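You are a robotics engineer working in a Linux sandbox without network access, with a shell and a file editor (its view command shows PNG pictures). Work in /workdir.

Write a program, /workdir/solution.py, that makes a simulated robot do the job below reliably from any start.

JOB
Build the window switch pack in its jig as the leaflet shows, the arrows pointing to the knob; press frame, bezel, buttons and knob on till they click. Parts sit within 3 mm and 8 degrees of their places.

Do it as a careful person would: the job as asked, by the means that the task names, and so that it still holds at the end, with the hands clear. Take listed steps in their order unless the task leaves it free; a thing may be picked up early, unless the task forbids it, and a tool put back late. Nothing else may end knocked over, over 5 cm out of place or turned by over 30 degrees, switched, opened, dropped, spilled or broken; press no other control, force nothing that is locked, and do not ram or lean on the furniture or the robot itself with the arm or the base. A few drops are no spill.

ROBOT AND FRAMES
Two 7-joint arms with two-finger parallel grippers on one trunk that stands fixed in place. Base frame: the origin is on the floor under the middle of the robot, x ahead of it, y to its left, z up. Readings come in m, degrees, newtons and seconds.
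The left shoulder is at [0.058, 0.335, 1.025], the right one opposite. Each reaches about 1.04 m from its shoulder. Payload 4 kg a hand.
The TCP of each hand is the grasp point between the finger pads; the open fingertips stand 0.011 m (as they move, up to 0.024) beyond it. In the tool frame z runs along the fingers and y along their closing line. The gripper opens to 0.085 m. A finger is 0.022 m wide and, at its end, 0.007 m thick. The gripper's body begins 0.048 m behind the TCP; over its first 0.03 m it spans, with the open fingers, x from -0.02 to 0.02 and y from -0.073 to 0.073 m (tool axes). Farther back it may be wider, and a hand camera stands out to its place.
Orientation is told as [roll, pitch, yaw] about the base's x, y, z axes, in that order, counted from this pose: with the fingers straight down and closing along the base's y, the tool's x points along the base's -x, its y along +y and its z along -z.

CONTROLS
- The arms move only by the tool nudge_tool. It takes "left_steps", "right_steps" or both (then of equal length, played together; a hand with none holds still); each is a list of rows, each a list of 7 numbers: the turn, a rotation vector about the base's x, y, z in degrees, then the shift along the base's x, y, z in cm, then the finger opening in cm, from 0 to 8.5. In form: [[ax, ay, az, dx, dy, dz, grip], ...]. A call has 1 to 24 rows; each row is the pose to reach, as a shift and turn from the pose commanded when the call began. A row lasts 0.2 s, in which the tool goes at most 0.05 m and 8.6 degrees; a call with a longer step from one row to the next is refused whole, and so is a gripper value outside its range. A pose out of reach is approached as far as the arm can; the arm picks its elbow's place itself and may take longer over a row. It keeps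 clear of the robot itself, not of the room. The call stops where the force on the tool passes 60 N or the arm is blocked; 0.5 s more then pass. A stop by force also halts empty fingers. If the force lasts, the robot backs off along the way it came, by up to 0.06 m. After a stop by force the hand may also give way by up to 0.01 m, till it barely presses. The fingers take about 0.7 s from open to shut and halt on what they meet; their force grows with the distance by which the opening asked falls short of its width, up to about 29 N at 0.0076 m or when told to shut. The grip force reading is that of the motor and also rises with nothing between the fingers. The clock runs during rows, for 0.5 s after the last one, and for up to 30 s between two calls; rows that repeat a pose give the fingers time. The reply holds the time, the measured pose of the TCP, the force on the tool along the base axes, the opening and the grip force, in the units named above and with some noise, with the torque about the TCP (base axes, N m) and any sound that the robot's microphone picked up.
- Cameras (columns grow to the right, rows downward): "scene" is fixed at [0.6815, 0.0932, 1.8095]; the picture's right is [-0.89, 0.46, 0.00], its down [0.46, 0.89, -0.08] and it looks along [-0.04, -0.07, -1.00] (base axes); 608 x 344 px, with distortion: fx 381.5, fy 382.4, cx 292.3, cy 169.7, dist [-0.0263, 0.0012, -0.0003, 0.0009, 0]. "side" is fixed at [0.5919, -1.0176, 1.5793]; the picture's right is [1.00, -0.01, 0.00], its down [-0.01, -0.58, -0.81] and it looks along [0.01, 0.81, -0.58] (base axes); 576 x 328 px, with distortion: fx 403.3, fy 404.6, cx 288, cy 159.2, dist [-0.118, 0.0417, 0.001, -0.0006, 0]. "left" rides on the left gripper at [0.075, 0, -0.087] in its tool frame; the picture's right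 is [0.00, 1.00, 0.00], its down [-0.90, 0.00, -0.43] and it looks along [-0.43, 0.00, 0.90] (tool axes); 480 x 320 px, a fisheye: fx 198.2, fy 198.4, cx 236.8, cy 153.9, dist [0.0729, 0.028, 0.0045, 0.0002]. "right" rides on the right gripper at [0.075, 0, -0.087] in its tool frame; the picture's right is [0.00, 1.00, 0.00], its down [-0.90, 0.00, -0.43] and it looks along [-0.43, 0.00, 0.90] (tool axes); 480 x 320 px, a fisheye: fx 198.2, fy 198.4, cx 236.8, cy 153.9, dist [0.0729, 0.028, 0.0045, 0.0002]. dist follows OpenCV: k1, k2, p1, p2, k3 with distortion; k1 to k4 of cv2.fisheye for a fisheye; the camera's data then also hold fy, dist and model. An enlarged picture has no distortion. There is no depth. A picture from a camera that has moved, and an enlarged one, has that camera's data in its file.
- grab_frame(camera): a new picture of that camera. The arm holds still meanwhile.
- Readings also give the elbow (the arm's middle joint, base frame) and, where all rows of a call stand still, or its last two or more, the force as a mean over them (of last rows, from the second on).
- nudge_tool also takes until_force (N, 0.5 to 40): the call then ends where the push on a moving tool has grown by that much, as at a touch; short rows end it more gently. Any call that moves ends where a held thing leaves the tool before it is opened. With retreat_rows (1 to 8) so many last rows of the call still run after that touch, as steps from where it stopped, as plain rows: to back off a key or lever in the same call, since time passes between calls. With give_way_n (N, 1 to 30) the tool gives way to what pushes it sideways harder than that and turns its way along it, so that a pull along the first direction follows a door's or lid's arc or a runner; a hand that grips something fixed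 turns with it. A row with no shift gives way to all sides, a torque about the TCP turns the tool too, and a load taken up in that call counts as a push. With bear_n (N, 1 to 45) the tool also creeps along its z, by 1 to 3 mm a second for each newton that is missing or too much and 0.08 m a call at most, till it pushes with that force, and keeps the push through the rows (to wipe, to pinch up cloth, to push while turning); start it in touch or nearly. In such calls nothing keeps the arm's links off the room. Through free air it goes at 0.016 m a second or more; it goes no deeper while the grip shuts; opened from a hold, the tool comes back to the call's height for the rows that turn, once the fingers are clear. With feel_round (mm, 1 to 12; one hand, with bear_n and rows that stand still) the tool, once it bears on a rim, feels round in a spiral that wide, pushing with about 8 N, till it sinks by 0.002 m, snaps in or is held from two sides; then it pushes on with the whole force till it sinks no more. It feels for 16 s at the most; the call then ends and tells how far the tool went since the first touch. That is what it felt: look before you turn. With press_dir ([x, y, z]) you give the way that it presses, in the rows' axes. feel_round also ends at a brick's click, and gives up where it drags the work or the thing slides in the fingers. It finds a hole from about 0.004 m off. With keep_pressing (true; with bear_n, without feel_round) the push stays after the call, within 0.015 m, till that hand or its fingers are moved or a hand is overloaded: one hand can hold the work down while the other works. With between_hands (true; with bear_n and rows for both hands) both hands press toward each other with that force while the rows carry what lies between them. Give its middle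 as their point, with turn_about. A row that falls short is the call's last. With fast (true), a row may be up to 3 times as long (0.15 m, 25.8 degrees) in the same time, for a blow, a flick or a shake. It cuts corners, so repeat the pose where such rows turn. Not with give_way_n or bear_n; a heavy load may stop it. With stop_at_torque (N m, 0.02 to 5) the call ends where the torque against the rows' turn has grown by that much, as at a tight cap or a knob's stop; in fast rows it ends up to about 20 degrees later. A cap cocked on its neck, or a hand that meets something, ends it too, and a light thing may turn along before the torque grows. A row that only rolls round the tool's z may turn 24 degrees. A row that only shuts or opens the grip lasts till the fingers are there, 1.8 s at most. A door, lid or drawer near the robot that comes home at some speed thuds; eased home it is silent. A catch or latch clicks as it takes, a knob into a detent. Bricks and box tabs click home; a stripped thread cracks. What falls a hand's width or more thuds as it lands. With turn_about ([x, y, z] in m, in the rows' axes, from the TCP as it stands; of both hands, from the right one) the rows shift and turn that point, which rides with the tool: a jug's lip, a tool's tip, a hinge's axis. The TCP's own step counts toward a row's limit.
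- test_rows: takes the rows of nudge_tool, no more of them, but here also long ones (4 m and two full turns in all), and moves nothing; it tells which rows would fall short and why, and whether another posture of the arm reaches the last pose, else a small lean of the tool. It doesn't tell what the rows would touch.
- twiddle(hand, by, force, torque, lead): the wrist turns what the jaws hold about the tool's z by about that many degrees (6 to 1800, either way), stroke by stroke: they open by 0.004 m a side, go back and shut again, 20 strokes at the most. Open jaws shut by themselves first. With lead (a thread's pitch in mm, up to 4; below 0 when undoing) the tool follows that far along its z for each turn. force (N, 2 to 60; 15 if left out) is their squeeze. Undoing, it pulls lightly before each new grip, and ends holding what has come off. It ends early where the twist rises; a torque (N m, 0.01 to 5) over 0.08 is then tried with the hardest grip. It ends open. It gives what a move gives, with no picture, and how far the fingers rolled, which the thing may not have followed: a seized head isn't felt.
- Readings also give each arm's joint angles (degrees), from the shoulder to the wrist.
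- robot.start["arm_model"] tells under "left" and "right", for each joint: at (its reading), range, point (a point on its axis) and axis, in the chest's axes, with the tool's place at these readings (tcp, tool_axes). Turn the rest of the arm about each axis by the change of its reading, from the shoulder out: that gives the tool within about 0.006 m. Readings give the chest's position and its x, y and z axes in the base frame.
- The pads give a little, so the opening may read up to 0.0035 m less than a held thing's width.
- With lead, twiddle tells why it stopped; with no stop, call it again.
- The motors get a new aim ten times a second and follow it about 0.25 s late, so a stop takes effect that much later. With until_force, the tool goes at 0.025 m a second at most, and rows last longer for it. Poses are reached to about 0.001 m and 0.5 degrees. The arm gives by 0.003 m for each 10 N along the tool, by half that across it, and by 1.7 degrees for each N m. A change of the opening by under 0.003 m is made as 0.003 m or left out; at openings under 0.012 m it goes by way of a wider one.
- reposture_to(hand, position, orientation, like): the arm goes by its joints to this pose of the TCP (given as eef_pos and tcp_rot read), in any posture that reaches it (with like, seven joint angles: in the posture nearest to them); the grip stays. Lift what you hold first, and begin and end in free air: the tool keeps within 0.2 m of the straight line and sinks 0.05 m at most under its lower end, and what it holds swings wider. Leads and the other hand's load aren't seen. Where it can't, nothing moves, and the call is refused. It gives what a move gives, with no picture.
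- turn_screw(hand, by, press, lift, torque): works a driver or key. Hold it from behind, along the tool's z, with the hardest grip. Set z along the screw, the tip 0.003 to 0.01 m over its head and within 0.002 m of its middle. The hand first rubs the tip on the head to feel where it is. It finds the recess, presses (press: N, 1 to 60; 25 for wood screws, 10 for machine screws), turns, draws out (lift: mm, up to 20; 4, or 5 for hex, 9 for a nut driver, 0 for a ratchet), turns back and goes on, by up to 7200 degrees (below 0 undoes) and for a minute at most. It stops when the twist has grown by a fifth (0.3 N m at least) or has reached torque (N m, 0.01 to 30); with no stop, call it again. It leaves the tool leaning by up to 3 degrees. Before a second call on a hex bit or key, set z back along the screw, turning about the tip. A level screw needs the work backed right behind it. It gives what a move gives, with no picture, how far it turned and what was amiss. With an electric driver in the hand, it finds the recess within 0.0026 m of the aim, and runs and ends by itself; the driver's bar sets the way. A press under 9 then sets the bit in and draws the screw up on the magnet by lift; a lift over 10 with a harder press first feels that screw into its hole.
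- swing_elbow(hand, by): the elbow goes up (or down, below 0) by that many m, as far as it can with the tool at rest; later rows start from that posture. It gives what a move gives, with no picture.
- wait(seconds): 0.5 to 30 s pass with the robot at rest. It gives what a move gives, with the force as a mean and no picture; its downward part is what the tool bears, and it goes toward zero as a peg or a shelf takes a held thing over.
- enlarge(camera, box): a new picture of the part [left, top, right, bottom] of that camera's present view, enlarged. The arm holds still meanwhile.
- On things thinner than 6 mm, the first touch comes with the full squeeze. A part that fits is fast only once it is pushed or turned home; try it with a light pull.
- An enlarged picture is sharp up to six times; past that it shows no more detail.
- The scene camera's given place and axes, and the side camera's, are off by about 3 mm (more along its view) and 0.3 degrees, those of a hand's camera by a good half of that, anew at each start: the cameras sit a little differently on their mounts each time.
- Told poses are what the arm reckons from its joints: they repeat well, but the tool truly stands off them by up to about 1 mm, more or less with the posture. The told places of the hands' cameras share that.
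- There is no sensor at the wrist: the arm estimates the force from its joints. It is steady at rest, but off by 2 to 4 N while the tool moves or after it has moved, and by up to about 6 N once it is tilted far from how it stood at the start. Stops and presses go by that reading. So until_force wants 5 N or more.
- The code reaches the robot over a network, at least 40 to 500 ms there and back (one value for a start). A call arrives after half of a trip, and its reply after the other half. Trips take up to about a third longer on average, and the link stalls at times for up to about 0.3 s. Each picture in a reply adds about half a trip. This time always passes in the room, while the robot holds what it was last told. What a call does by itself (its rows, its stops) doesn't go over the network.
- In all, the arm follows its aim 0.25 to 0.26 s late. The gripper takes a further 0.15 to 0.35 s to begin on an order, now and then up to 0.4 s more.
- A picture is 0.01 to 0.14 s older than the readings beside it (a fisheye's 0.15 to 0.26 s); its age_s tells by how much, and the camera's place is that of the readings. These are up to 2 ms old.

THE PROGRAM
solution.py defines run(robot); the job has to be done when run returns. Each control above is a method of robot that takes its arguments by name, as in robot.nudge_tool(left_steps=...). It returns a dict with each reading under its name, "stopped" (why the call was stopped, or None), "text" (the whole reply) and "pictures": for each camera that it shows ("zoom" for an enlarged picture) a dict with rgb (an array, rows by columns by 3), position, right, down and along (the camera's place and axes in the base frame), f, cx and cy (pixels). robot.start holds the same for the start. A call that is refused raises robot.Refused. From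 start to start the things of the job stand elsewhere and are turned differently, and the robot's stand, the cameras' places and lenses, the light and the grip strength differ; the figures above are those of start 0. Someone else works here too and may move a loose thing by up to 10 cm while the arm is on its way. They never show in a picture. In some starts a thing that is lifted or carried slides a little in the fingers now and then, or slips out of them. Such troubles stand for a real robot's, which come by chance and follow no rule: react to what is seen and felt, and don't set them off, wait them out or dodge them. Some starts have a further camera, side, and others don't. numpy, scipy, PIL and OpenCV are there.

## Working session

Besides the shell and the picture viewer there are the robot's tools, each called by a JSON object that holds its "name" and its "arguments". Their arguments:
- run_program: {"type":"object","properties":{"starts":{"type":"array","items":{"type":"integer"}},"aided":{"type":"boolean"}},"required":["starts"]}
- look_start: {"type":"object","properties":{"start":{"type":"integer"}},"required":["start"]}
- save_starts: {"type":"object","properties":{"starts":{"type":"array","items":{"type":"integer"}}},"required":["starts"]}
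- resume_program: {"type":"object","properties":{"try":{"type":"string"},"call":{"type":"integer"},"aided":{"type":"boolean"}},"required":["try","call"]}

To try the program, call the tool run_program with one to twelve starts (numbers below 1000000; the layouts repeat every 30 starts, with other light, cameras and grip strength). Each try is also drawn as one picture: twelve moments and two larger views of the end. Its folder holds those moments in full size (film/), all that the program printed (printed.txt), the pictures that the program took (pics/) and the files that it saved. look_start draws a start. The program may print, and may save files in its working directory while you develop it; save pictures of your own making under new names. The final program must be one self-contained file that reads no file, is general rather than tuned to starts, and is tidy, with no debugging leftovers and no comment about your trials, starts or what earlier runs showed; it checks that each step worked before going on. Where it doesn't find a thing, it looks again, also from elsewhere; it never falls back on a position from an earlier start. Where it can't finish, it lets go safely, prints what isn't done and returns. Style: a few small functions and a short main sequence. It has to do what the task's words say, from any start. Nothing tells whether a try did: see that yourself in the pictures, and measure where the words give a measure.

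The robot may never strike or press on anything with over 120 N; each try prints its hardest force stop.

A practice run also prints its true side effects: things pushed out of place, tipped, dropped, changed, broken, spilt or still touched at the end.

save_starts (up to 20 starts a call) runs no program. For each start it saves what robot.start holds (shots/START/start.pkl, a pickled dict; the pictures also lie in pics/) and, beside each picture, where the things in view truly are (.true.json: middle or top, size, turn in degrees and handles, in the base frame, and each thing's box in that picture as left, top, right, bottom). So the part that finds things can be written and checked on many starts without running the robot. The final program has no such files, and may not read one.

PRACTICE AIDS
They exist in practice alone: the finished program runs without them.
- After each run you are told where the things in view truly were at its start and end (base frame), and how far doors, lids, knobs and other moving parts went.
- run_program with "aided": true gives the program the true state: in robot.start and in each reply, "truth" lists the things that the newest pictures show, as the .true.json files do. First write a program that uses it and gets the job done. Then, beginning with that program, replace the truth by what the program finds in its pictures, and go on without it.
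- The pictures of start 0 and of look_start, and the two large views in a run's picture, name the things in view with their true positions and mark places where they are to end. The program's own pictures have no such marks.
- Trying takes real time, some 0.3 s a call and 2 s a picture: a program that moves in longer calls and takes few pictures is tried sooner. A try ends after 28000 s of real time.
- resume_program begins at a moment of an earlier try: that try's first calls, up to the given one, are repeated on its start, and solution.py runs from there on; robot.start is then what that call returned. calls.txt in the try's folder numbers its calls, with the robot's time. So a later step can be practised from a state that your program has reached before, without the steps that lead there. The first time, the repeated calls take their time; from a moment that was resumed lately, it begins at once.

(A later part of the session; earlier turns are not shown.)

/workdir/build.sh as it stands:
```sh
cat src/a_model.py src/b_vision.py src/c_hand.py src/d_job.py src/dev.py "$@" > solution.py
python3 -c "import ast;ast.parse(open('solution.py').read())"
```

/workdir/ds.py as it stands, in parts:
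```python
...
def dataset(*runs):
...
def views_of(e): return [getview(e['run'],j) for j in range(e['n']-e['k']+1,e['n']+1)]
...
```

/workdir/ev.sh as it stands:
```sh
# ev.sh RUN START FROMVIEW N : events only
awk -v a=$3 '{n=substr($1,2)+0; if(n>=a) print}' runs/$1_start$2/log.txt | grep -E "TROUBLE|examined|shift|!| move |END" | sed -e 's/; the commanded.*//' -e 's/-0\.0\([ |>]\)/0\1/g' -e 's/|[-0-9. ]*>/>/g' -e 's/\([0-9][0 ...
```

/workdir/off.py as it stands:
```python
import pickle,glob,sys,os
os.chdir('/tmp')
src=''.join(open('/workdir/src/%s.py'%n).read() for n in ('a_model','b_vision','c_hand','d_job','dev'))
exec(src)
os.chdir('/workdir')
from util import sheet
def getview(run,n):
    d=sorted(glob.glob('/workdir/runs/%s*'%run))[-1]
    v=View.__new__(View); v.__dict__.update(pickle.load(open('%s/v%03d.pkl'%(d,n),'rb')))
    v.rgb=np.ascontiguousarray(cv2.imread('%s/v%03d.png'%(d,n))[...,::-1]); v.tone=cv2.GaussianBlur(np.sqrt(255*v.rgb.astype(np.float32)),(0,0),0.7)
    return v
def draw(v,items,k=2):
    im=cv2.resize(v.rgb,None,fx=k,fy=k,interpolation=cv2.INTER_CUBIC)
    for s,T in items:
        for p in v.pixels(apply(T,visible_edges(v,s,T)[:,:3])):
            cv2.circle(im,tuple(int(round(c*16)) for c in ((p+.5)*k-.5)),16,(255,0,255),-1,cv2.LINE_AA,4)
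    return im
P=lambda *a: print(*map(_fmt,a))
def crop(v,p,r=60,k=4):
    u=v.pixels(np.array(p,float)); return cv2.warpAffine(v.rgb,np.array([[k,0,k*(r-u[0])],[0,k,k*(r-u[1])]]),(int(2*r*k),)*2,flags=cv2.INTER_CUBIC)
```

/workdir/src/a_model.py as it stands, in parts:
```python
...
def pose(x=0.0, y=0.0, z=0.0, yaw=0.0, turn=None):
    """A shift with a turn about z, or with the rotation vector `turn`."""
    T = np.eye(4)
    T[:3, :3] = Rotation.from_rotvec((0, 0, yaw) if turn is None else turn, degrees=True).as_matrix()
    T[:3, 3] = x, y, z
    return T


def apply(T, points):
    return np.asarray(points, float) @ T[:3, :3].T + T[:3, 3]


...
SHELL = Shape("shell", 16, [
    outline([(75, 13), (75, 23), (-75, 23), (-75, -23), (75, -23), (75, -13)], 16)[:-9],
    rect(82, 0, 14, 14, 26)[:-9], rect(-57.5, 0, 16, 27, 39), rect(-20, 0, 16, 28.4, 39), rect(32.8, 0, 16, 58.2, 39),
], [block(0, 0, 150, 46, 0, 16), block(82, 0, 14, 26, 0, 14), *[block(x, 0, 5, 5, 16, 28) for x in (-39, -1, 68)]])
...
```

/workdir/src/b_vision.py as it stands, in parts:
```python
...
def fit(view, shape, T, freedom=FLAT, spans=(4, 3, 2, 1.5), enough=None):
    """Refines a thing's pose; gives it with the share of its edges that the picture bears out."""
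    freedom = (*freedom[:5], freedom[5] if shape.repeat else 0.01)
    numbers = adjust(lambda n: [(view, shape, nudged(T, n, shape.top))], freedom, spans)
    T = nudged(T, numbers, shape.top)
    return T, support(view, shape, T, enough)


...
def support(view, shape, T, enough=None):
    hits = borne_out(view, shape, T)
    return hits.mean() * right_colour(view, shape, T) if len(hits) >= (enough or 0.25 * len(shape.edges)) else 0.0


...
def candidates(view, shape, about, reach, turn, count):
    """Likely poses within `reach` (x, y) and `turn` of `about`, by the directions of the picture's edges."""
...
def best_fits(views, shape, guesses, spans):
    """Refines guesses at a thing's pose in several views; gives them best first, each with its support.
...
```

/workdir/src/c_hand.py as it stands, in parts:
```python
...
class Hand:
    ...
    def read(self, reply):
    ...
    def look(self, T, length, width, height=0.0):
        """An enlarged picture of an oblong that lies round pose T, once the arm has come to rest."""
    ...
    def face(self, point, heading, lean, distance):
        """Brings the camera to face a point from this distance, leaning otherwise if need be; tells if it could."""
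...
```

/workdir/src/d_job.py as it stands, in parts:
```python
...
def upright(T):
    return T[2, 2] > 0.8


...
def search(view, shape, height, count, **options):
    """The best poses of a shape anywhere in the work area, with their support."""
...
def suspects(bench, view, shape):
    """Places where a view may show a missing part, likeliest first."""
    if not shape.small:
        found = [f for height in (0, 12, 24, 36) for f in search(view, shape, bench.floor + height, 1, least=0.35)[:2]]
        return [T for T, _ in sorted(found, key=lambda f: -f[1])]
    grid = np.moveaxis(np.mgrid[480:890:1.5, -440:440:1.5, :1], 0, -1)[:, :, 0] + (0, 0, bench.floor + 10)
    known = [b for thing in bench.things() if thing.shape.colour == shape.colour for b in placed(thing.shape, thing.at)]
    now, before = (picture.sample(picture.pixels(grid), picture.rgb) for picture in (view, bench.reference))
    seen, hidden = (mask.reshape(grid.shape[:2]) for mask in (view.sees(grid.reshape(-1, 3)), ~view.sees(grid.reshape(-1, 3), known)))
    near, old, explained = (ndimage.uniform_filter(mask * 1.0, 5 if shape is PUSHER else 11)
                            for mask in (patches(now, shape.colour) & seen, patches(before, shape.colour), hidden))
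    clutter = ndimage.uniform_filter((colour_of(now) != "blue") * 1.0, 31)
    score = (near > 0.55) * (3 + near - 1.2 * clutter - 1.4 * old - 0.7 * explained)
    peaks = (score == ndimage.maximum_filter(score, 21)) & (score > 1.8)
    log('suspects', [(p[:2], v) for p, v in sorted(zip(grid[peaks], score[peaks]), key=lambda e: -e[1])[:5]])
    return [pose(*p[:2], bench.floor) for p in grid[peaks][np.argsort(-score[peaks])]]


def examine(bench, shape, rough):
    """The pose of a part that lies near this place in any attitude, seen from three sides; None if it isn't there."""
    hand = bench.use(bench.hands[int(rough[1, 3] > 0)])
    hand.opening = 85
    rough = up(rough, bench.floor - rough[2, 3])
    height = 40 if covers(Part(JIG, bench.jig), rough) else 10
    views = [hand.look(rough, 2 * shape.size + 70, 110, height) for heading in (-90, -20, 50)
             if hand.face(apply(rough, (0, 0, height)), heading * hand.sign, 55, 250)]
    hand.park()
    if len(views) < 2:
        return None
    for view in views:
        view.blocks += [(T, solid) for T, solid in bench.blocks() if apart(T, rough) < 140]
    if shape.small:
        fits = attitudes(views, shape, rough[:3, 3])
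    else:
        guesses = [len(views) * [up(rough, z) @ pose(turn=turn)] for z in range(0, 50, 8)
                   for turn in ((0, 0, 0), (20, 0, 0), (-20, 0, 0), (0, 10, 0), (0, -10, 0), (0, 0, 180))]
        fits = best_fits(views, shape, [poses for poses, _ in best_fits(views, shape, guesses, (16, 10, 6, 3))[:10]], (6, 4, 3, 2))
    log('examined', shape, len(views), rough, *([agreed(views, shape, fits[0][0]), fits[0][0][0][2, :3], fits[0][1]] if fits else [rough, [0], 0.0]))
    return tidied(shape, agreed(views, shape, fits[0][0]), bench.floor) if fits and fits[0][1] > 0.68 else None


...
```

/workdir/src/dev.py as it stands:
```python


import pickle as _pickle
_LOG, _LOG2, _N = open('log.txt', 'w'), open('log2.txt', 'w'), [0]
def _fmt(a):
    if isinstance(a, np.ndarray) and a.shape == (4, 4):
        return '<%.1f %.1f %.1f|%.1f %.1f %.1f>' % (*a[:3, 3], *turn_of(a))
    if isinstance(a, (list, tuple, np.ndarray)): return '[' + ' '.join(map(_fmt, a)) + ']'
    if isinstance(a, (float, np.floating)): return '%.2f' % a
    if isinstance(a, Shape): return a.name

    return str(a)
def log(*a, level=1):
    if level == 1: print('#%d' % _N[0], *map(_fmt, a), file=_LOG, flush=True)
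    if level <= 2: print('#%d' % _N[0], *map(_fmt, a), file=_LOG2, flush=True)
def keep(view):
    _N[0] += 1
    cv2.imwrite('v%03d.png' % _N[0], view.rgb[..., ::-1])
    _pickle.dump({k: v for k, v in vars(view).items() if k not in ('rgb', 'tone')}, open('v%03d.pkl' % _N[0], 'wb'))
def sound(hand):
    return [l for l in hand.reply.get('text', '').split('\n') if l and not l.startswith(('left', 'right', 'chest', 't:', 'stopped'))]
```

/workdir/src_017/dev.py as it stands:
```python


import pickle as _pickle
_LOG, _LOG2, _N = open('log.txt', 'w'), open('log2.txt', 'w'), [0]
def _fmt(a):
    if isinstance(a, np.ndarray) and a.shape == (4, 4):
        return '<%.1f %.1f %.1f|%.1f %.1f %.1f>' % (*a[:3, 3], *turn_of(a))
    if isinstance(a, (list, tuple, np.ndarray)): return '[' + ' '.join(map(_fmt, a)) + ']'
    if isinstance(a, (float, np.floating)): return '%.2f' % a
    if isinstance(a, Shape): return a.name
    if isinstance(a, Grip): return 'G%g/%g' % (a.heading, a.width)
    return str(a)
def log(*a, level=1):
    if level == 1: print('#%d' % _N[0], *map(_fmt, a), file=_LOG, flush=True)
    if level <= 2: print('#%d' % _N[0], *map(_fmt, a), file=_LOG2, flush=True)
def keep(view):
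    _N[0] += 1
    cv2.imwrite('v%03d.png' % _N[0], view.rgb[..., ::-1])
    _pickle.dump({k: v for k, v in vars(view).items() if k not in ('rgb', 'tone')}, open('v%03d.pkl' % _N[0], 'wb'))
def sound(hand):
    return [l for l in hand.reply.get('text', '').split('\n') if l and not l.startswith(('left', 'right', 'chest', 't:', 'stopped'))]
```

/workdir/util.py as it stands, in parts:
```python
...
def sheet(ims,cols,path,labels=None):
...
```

{"name": "run_program", "arguments": {"starts": [120,121,123,127]}}

```text
start 120: the program ran to its end; ended at 774 s after 470 calls; force stops 0; side effects: none; picture: runs/022_start120/film.png
truly, at the start (base frame, m): black base shell middle [0.816, 0.245, 0.734], turned -87.0 degrees; green circuit board middle [0.735, 0.226, 0.74], turned -100.0 degrees; grey keypad middle [0.656, 0.241, 0.737], turned -100.0 degrees; yellow pusher middle [0.577, 0.352, 0.736], turned -95.0 degrees; yellow pusher middle [0.574, 0.322, 0.736], turned -95.0 degrees; yellow pusher middle [0.572, 0.292, 0.736], turned -95.0 degrees; yellow pusher middle [0.569, 0.262, 0.736], turned -95.0 degrees; white guide frame middle [0.69, -0.187, 0.741], turned -109.0 degrees; silver bezel middle [0.792, -0.182, 0.726], turned -94.0 degrees; red lock button middle [0.536, -0.108, 0.73], turned -55.0 degrees; green unlock button middle [0.529, -0.181, 0.73], turned -93.0 degrees; black window button middle [0.657, 0.038, 0.73], turned -57.0 degrees; black window button middle [0.568, 0.092, 0.73], turned -48.0 degrees; black window button middle [0.591, -0.021, 0.73], turned -115.0 degrees; black window button middle [0.584, -0.092, 0.73], turned -81.0 degrees; round mirror knob middle [0.543, -0.238, 0.728], turned -87.0 degrees
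truly, at the end (base frame, m): black base shell middle [0.715, 0.038, 0.744], turned -90.0 degrees; green circuit board middle [0.715, 0.044, 0.752], turned -90.0 degrees; grey keypad middle [0.715, 0.065, 0.751], turned -91.0 degrees; yellow pusher middle [0.572, 0.292, 0.736], turned -95.0 degrees; yellow pusher middle [0.569, 0.262, 0.736], turned -95.0 degrees; yellow pusher middle [0.567, 0.232, 0.736], turned -95.0 degrees; yellow pusher middle [0.565, 0.202, 0.736], turned -95.0 degrees; white guide frame middle [0.715, 0.045, 0.761], turned -90.0 degrees; silver bezel middle [0.715, 0.045, 0.766], turned -90.0 degrees; red lock button middle [0.536, -0.108, 0.73], turned -55.0 degrees; green unlock button middle [0.529, -0.181, 0.73], turned -93.0 degrees; black window button middle [0.657, 0.038, 0.73], turned -57.0 degrees; black window button middle [0.568, 0.092, 0.73], turned -48.0 degrees; black window button middle [0.591, -0.021, 0.73], turned -115.0 degrees; black window button middle [0.584, -0.092, 0.73], turned -81.0 degrees; round mirror knob middle [0.543, -0.238, 0.728], turned -87.0 degrees

start 121: the program ran to its end; ended at 1580 s after 705 calls; force stops 0; side effects: none; picture: runs/022_start121/film.png
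truly, at the start (base frame, m): black base shell middle [0.86, 0.155, 0.734], turned -81.0 degrees; green circuit board middle [0.747, 0.243, 0.74], turned -93.0 degrees; grey keypad middle [0.668, 0.248, 0.737], turned -93.0 degrees; yellow pusher middle [0.563, 0.264, 0.736], turned -89.0 degrees; yellow pusher middle [0.564, 0.234, 0.736], turned -89.0 degrees; yellow pusher middle [0.565, 0.204, 0.736], turned -89.0 degrees; yellow pusher middle [0.566, 0.174, 0.736], turned -89.0 degrees; yellow pusher middle [0.566, 0.144, 0.736], turned -89.0 degrees; yellow pusher middle [0.567, 0.114, 0.736], turned -89.0 degrees; white guide frame middle [0.703, -0.19, 0.741], turned -95.0 degrees; silver bezel middle [0.847, -0.18, 0.726], turned -92.0 degrees; red lock button middle [0.648, -0.073, 0.73], turned -57.0 degrees; green unlock button middle [0.631, -0.143, 0.73], turned -135.0 degrees; black window button middle [0.611, 0.084, 0.73], turned -79.0 degrees; black window button middle [0.691, -0.079, 0.73], turned -91.0 degrees; black window button middle [0.59, -0.036, 0.73], turned -125.0 degrees
truly, at the end (base frame, m): black base shell middle [0.803, 0.076, 0.734], turned -90.0 degrees; green circuit board middle [0.747, 0.243, 0.74], turned -93.0 degrees; grey keypad middle [0.668, 0.248, 0.737], turned -93.0 degrees; yellow pusher middle [0.563, 0.264, 0.736], turned -89.0 degrees; yellow pusher middle [0.564, 0.234, 0.736], turned -89.0 degrees; yellow pusher middle [0.565, 0.204, 0.736], turned -89.0 degrees; yellow pusher middle [0.566, 0.174, 0.736], turned -89.0 degrees; yellow pusher middle [0.566, 0.144, 0.736], turned -89.0 degrees; yellow pusher middle [0.567, 0.114, 0.736], turned -89.0 degrees; white guide frame middle [0.703, -0.19,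 0.741], turned -95.0 degrees; silver bezel middle [0.847, -0.18, 0.726], turned -92.0 degrees; red lock button middle [0.648, -0.073, 0.73], turned -57.0 degrees; green unlock button middle [0.631, -0.143, 0.73], turned -135.0 degrees; black window button middle [0.611, 0.084, 0.73], turned -79.0 degrees; black window button middle [0.691, -0.079, 0.73], turned -91.0 degrees; black window button middle [0.59, -0.036, 0.73], turned -125.0 degrees
Not done: shell, circuit board, keypad, guide frame, bezel (the shell is not to be found)

start 123: the program ran to its end; ended at 662 s after 263 calls; force stops 0; side effects: none; picture: runs/022_start123/film.png
truly, at the start (base frame, m): black base shell middle [0.842, 0.221, 0.734], turned -102.0 degrees; green circuit board middle [0.737, 0.294, 0.74], turned -86.0 degrees; grey keypad middle [0.658, 0.289, 0.737], turned -86.0 degrees; yellow pusher middle [0.542, 0.29, 0.736], turned -78.0 degrees; yellow pusher middle [0.549, 0.26, 0.736], turned -78.0 degrees; yellow pusher middle [0.555, 0.231, 0.736], turned -78.0 degrees; yellow pusher middle [0.561, 0.202, 0.736], turned -78.0 degrees; yellow pusher middle [0.567, 0.172, 0.736], turned -78.0 degrees; yellow pusher middle [0.574, 0.143, 0.736], turned -78.0 degrees; white guide frame middle [0.677, -0.201, 0.741], turned -79.0 degrees; silver bezel middle [0.824, -0.088, 0.726], turned -68.0 degrees; red lock button middle [0.651, -0.083, 0.73], turned -104.0 degrees; green unlock button middle [0.554, -0.206, 0.73], turned -127.0 degrees; black window button middle [0.648, 0.056, 0.73], turned -114.0 degrees; black window button middle [0.564, -0.026, 0.73], turned -77.0 degrees; black window button middle [0.645, 0.113, 0.73], turned -127.0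 degrees
truly, at the end (base frame, m): black base shell middle [0.797, 0.119, 0.743], turned -80.0 degrees; green circuit board middle [0.737, 0.294, 0.74], turned -86.0 degrees; grey keypad middle [0.658, 0.289, 0.737], turned -86.0 degrees; yellow pusher middle [0.542, 0.29, 0.736], turned -78.0 degrees; yellow pusher middle [0.549, 0.26, 0.736], turned -78.0 degrees; yellow pusher middle [0.555, 0.231, 0.736], turned -78.0 degrees; yellow pusher middle [0.561, 0.202, 0.736], turned -78.0 degrees; yellow pusher middle [0.567, 0.172, 0.736], turned -78.0 degrees; yellow pusher middle [0.574, 0.143, 0.736], turned -78.0 degrees; white guide frame middle [0.677, -0.201, 0.741], turned -79.0 degrees; silver bezel middle [0.824, -0.088, 0.726], turned -68.0 degrees; red lock button middle [0.651, -0.083, 0.73], turned -104.0 degrees; green unlock button middle [0.554, -0.206, 0.73], turned -127.0 degrees; black window button middle [0.648, 0.056, 0.73], turned -114.0 degrees; black window button middle [0.564, -0.026, 0.73], turned -77.0 degrees; black window button middle [0.645, 0.113, 0.73], turned -127.0 degrees
Not done: shell, circuit board, keypad, guide frame, bezel (the shell is not to be found)

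start 127: the program ran to its end; ended at 1646 s after 642 calls; force stops 0; side effects: none; picture: runs/022_start127/film.png
truly, at the start (base frame, m): black base shell middle [0.81, 0.298, 0.734], turned -91.0 degrees; green circuit board middle [0.732, 0.262, 0.74], turned -87.0 degrees; grey keypad middle [0.652, 0.259, 0.737], turned -87.0 degrees; yellow pusher middle [0.543, 0.309, 0.736], turned -85.0 degrees; yellow pusher middle [0.546, 0.28, 0.736], turned -85.0 degrees; yellow pusher middle [0.548, 0.25, 0.736], turned -85.0 degrees; yellow pusher middle [0.551, 0.22, 0.736], turned -85.0 degrees; yellow pusher middle [0.553, 0.19, 0.736], turned -85.0 degrees; yellow pusher middle [0.556, 0.16, 0.736], turned -85.0 degrees; white guide frame middle [0.682, -0.2, 0.741], turned -97.0 degrees; silver bezel middle [0.827, -0.088, 0.726], turned -77.0 degrees; red lock button middle [0.652, -0.078, 0.73], turned -71.0 degrees; green unlock button middle [0.611, -0.192, 0.73], turned -114.0 degrees; black window button middle [0.666, 0.115, 0.73], turned -95.0 degrees; black window button middle [0.574, 0.112, 0.73], turned -105.0 degrees; black window button middle [0.649, 0.06, 0.73], turned -99.0 degrees
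truly, at the end (base frame, m): black base shell middle [0.633, 0.075, 0.733], turned -79.0 degrees; green circuit board middle [0.732, 0.262, 0.74], turned -87.0 degrees; grey keypad middle [0.652, 0.259, 0.737], turned -87.0 degrees; yellow pusher middle [0.546, 0.28, 0.736], turned -85.0 degrees; yellow pusher middle [0.548, 0.25, 0.736], turned -85.0 degrees; yellow pusher middle [0.551, 0.22, 0.736], turned -85.0 degrees; yellow pusher middle [0.553, 0.19, 0.736], turned -85.0 degrees; yellow pusher middle [0.556, 0.16, 0.736], turned -85.0 degrees; white guide frame middle [0.682, -0.2, 0.741], turned -97.0 degrees; silver bezel middle [0.827, -0.088, 0.726], turned -77.0 degrees; red lock button middle [0.652, -0.078, 0.73], turned -71.0 degrees; green unlock button middle [0.611, -0.192, 0.73], turned -114.0 degrees; black window button middle [0.632, 0.103, 0.73], turned -81.0 degrees; black window button middle [0.574, 0.112, 0.73], turned -105.0 degrees; black window button middle [0.649, 0.06, 0.73], turned -99.0 degrees; black window button middle [0.654, -0.023, 0.73], turned -88.0 degrees
Not done: shell, circuit board, keypad, guide frame, bezel (the shell is not to be found)
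```

```bash
cd /workdir; for s in 120 121 123 127; do echo "## $s"; sh ev.sh 022 $s 0 14; done; python3 - <<'E'
exec(open('/workdir/off.py').read()); exec(open('/workdir/ds.py').read())
ims=[]
for r in ('022_start121','022_start123','022_start127'):
    e=dataset(r)[0]
    ims+=[draw(v,[(e['shape'],e['T'])],1) for v in views_of(e)]; ims+=[0*ims[0]]*(3-e['k'])
sheet(ims,3,'my/d.png')
E
```

```text
## 120
#14 TROUBLE DROPPED ON PURPOSE shell
#19 examined shell 2 <787 139 719> <786 139 719> [-0.00 -0.01 1.00] 0.91
#26 TROUBLE DROPPED ON PURPOSE circuit board
#32 examined circuit board 3 <731 162 719> <731 163 739> [0.18 0.03 0.98] 0.94
#39 TROUBLE DROPPED ON PURPOSE keypad
#45 examined keypad 3 <696 173 719> <693 166 737> [0.11 0.16 0.98] 0.69
#52 TROUBLE DROPPED ON PURPOSE guide frame
#58 examined guide frame 3 <707 11 719> <711 13 749> [-0.11 0.15 0.98] 0.97
#64 shift right <790 -180 719> [-0.00 -0.00 1.00] <720 -180 719> [0.00 0.00 1.00]
#65 TROUBLE DROPPED ON PURPOSE bezel
#71 examined bezel 3 <739 -177 719> <741 -178 719> [-0.00 0.00 1.00] 0.97
#76 END 5
## 121
#14 TROUBLE DROPPED ON PURPOSE shell
#21 examined shell 3 <738 242 719> <743 239 725> [-0.01 -0.04 1.00] 0.47
#24 examined shell 3 <707 54 719> <708 54 740> [-0.00 -0.11 0.99] 0.44
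#28 examined shell 3 <689 -191 719> <659 -180 722> [-0.00 -0.99 -0.11] 0.88
#29 TROUBLE there is no way to get at the shell
#36 examined shell 3 <738 242 719> <741 243 730> [0.01 0.04 1.00] 0.47
#39 examined shell 3 <707 54 719> <709 52 740> [-0.00 -0.03 1.00] 0.42
#43 examined shell 3 <688 -199 719> <668 -188 716> [0.00 0.96 0.29] 0.89
#44 TROUBLE there is no way to get at the shell
#51 examined shell 3 <738 242 719> <742 239 725> [-0.01 -0.04 1.00] 0.46
#54 examined shell 3 <705 54 719> <703 51 748> [0.01 0.06 1.00] 0.43
#58 examined shell 3 <690 -193 719> <667 -193 717> [-0.00 -0.97 0.26] 0.74
#59 TROUBLE there is no way to get at the shell
#66 examined shell 3 <738 242 719> <743 239 725> [-0.01 -0.04 1.00] 0.47
## 123
#14 TROUBLE DROPPED ON PURPOSE shell
#20 examined shell 3 <712 45 719> <712 43 723> [0.01 0.02 1.00] 0.51
#23 examined shell 3 <705 31 719> <712 29 724> [-0.01 -0.02 1.00] 0.46
#26 examined shell 3 <725 288 719> <732 291 728> [-0.00 0.02 1.00] 0.45
#30 examined shell 3 <667 -195 719> <676 -195 736> [0.08 0.80 0.60] 0.35
#36 examined shell 3 <740 -341 719> <747 -336 719> [0.02 0.08 1.00] 0.37
#39 examined shell 2 <774 -340 719> <761 -336 715> [0.02 0.08 1.00] 0.37
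#43 examined shell 3 <693 45 719> <706 51 754> [-0.00 -1.00 0.06] 0.33
#47 examined shell 3 <723 57 719> <714 59 744> [-0.00 0.90 0.43] 0.41
#51 examined shell 3 <654 263 719> <620 249 720> [0.01 -0.99 -0.12] 0.65
#55 examined shell 3 <738 276 719> <730 271 737> [0.00 0.51 0.86] 0.35
#55 TROUBLE LOST the shell is not to be found
#55 END 0
## 127
#14 TROUBLE DROPPED ON PURPOSE shell
#20 examined shell 3 <730 260 719> <726 259 734> [0.00 0.48 0.87] 0.40
#23 examined shell 3 <621 81 719> <630 82 730> [0.00 0.21 0.98] 0.46
#26 examined shell 3 <709 45 719> <715 45 725> [0.01 0.14 0.99] 0.44
#30 examined shell 3 <670 -209 719> <636 -199 726> [-0.00 0.99 -0.15] 0.89
#31 TROUBLE there is no way to get at the shell
#37 examined shell 3 <728 258 719> <725 259 733> [0.00 -0.22 0.97] 0.45
#40 examined shell 3 <623 79 719> <630 81 729> [0.00 0.20 0.98] 0.46
#43 examined shell 3 <709 45 719> <713 44 722> [0.02 0.03 1.00] 0.51
#46 examined shell 3 <752 -329 719> <759 -334 715> [0.03 -0.03 1.00] 0.39
#50 examined shell 3 <671 -201 719> <635 -203 707> [0.00 -0.99 -0.13] 0.77
#51 TROUBLE there is no way to get at the shell
#57 examined shell 3 <728 258 719> <727 257 728> [-0.00 0.14 0.99] 0.45
#60 examined shell 3 <623 79 719> <630 81 730> [0.00 0.20 0.98] 0.45
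```

View /workdir/my/d.png

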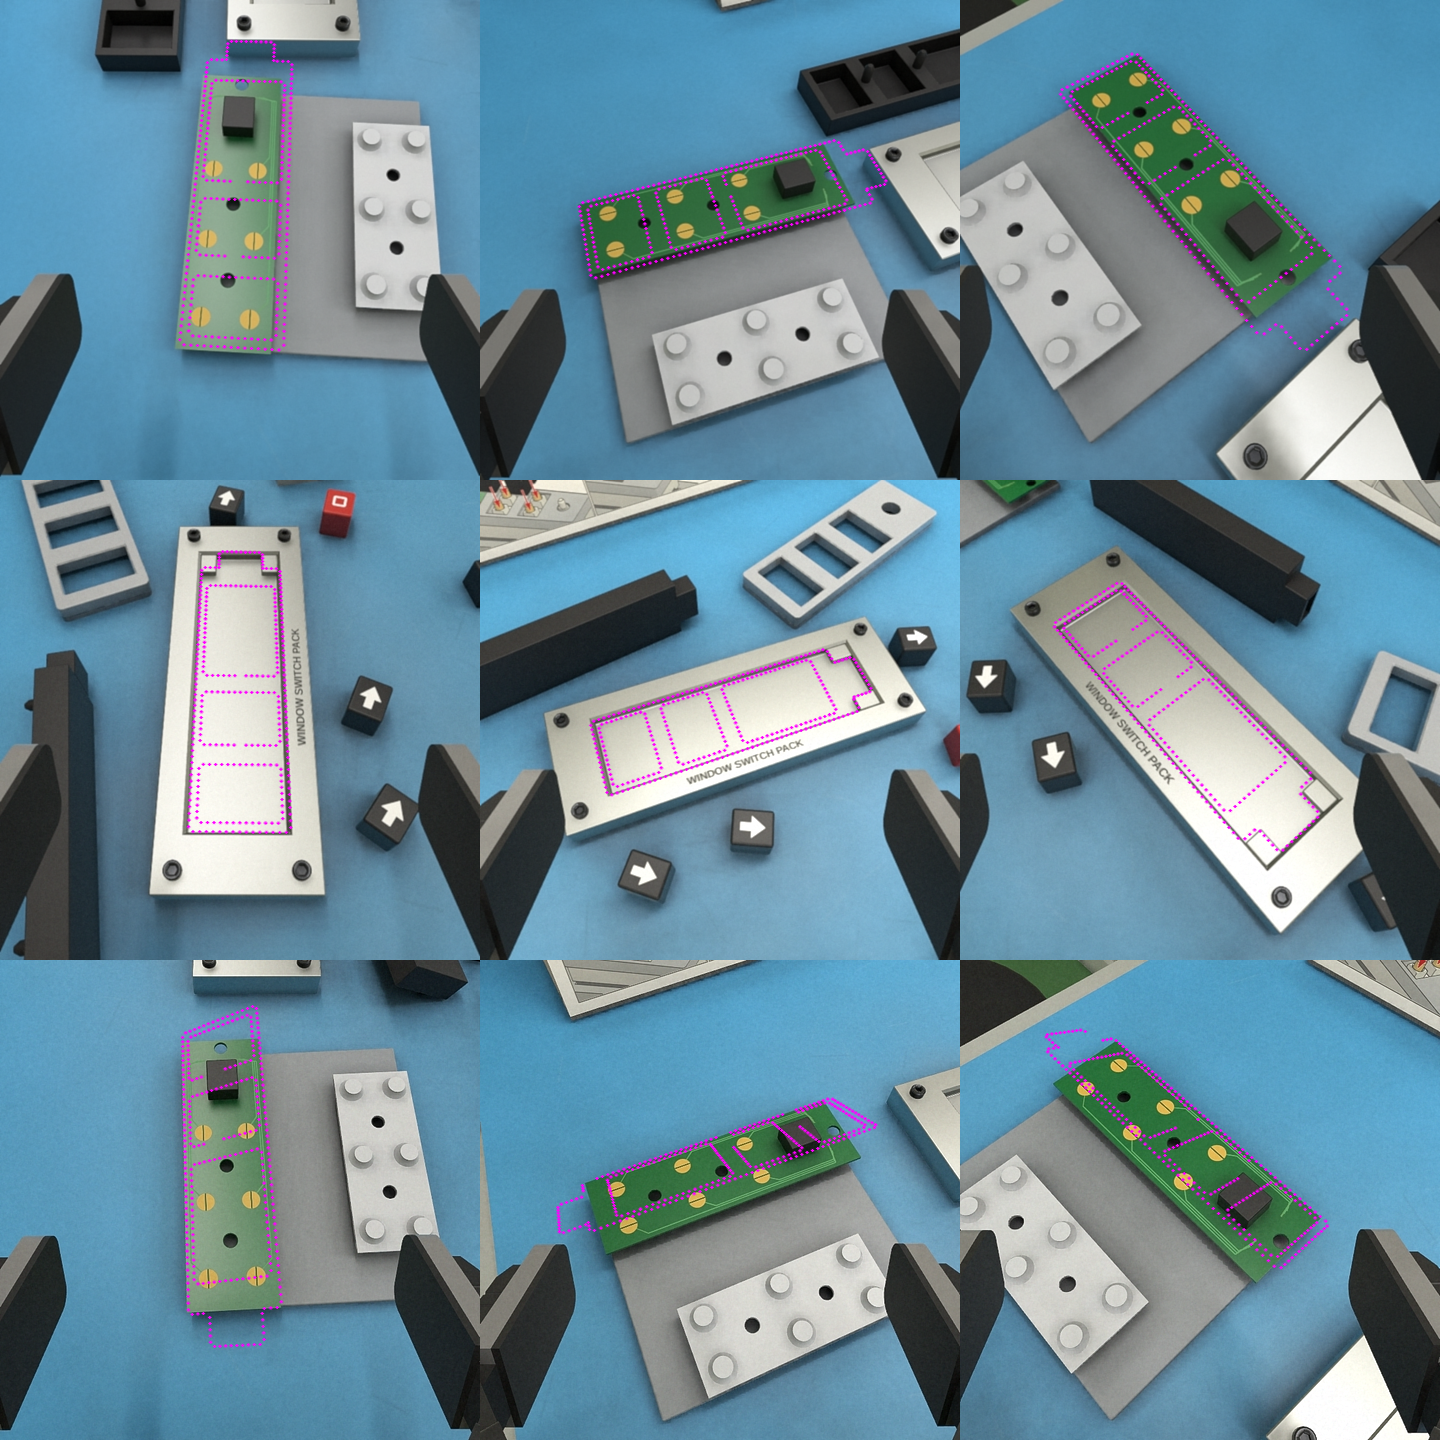

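```bash
cd /workdir && python3 - <<'E'
exec(open('/workdir/off.py').read()); exec(open('/workdir/ds.py').read())
ims=[]
for r,T in (('022_start121',pose(803,83,720,-90)),('022_start127',pose(632,82,720,-79))):
    ns=[int(f[-7:-4]) for f in sorted(glob.glob('runs/%s/v*.png'%r))[:22] if cv2.imread(f).shape[1]>600]
    v=getview(r,ns[2]); print(ns)
    P(fit(v,SHELL,T)); P(search(v,SHELL,720,1,least=.35)[:5]); P([(a) for a in candidates(v,SHELL,pose(720,45,720),(240,385),180,13)])
    ims.append(crop(v,T[:3,3],120,2))
ims+=[getview('022_start127',n).rgb for n in (21,22)]
sheet(ims,4,'my/d.png')
E
```

```text
[1, 12, 17]
[<803.1 82.9 720.0|-0.0 0.0 -90.0> 0.91]
[[<803.1 82.9 720.0|-0.0 0.0 -89.9> 0.90] [<745.1 244.2 720.0|0.0 -0.0 -92.9> 0.45] [<715.2 46.8 720.0|0.0 -0.0 -90.0> 0.44] [<749.7 -325.7 720.0|-0.0 -0.0 179.0> 0.38]]
[<802.8 82.8 720.0|0.0 0.0 -90.0> <802.8 94.5 720.0|0.0 0.0 90.0> <715.5 47.7 720.0|0.0 0.0 -90.0> <802.8 84.6 720.0|0.0 0.0 90.0> <799.2 82.8 720.0|0.0 0.0 -85.9> <798.3 94.5 720.0|0.0 0.0 91.0> <745.2 243.9 720.0|-0.0 -0.0 -93.1> <802.8 64.8 720.0|0.0 0.0 90.0> <733.5 -326.7 720.0|0.0 0.0 0.0> <744.3 234.0 720.0|-0.0 -0.0 -93.1> <762.3 -327.6 720.0|0.0 0.0 -1.0> <750.6 -326.7 720.0|0.0 0.0 180.0> <750.6 -326.7 720.0|-0.0 -0.0 -180.0>]
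[1, 12, 17]
[<630.6 81.5 720.0|0.0 -0.0 -78.5> 0.24]
[[<730.6 260.5 720.0|-0.0 -0.0 92.9> 0.62] [<749.5 -329.5 720.0|0.0 -0.0 179.2> 0.41] [<713.5 57.0 720.0|-0.0 -0.0 90.0> 0.39]]
[<716.4 46.8 720.0|0.0 0.0 -90.0> <716.4 27.9 720.0|0.0 0.0 90.0> <732.6 -330.3 720.0|0.0 0.0 0.0> <730.8 261.0 720.0|0.0 0.0 -87.9> <761.4 -330.3 720.0|0.0 0.0 0.0> <752.4 -330.3 720.0|0.0 0.0 180.0> <752.4 -330.3 720.0|-0.0 -0.0 -180.0> <729.9 272.7 720.0|0.0 0.0 93.1> <730.8 261.9 720.0|0.0 0.0 93.1> <731.7 252.0 720.0|0.0 0.0 -86.9> <752.4 -330.3 720.0|0.0 0.0 0.0> <712.8 55.8 720.0|0.0 0.0 90.0> <760.5 -331.2 720.0|0.0 0.0 180.0>]
```

View /workdir/my/d.png

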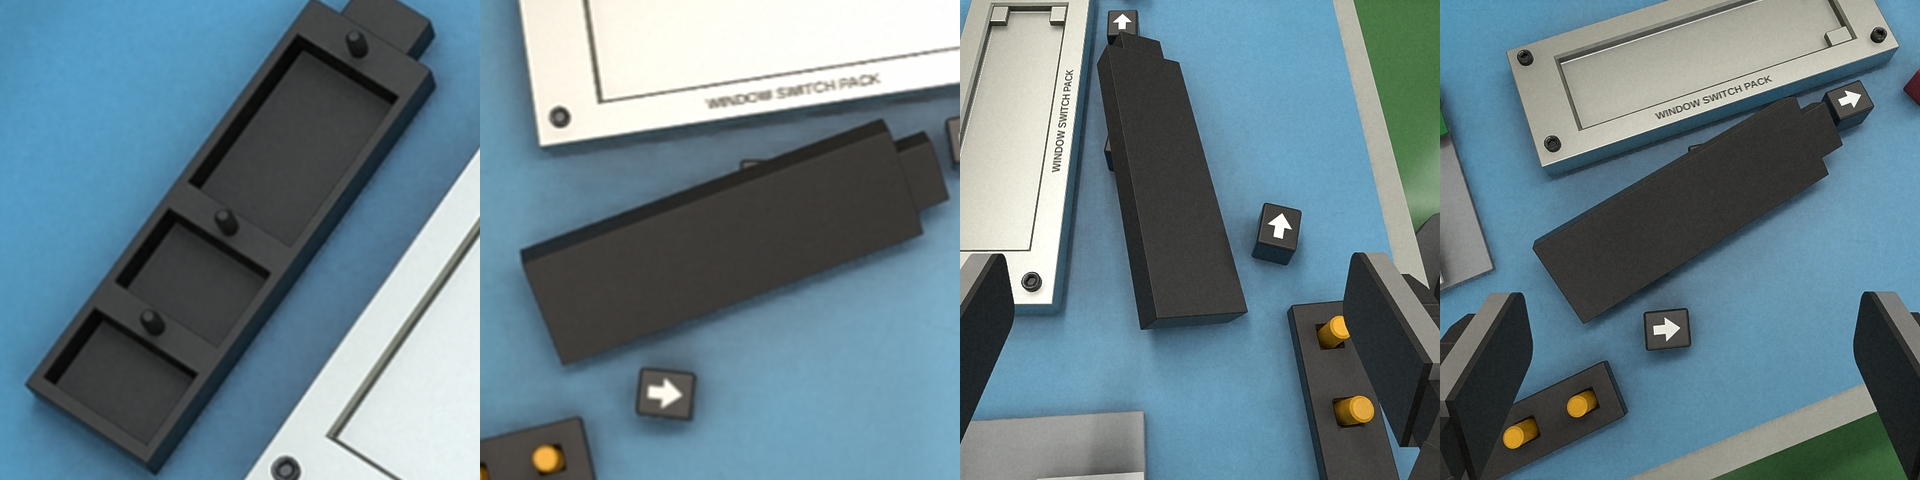

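```bash
cd /workdir && python3 - <<'E'
p='src/d_job.py'; s=open(p).read()
s=s.replace('''        return [T for T, _ in sorted(found, key=lambda f: -f[1])]
    grid''','''        return [T for T, _ in sorted(found, key=lambda f: 0.5 * support(bench.reference, shape, f[0]) - f[1])]
    grid''')
s=s.replace('''    views = [hand.look(rough, 2 * shape.size + 70, 110, height) for heading in (-90, -20, 50)
             if hand.face(apply(rough, (0, 0, height)), heading * hand.sign, 55, 250)]
''','''    views = list(islice((hand.look(rough, 2 * shape.size + 70, 110, height) for heading in (-90, -20, 50, -55, 15)
                         if hand.face(apply(rough, (0, 0, height)), heading * hand.sign, 55, 250)), 3))
''')
s=s.replace('''        fits = best_fits(views, shape, [poses for poses, _ in best_fits(views, shape, guesses, (16, 10, 6, 3))[:10]], (6, 4, 3, 2))
''','''        guesses = [poses for poses, _ in best_fits(views, shape, guesses, (16, 10, 6, 3)) if upright(poses[0])]
        fits = best_fits(views, shape, guesses[:10], (6, 4, 3, 2))
''')
s=s.replace("fits[0][1] > 0.68","fits[0][1] > (0.68 if shape.small else 0.6)")
open(p,'w').write(s)
E
sh build.sh
```

```text
(no output)
```

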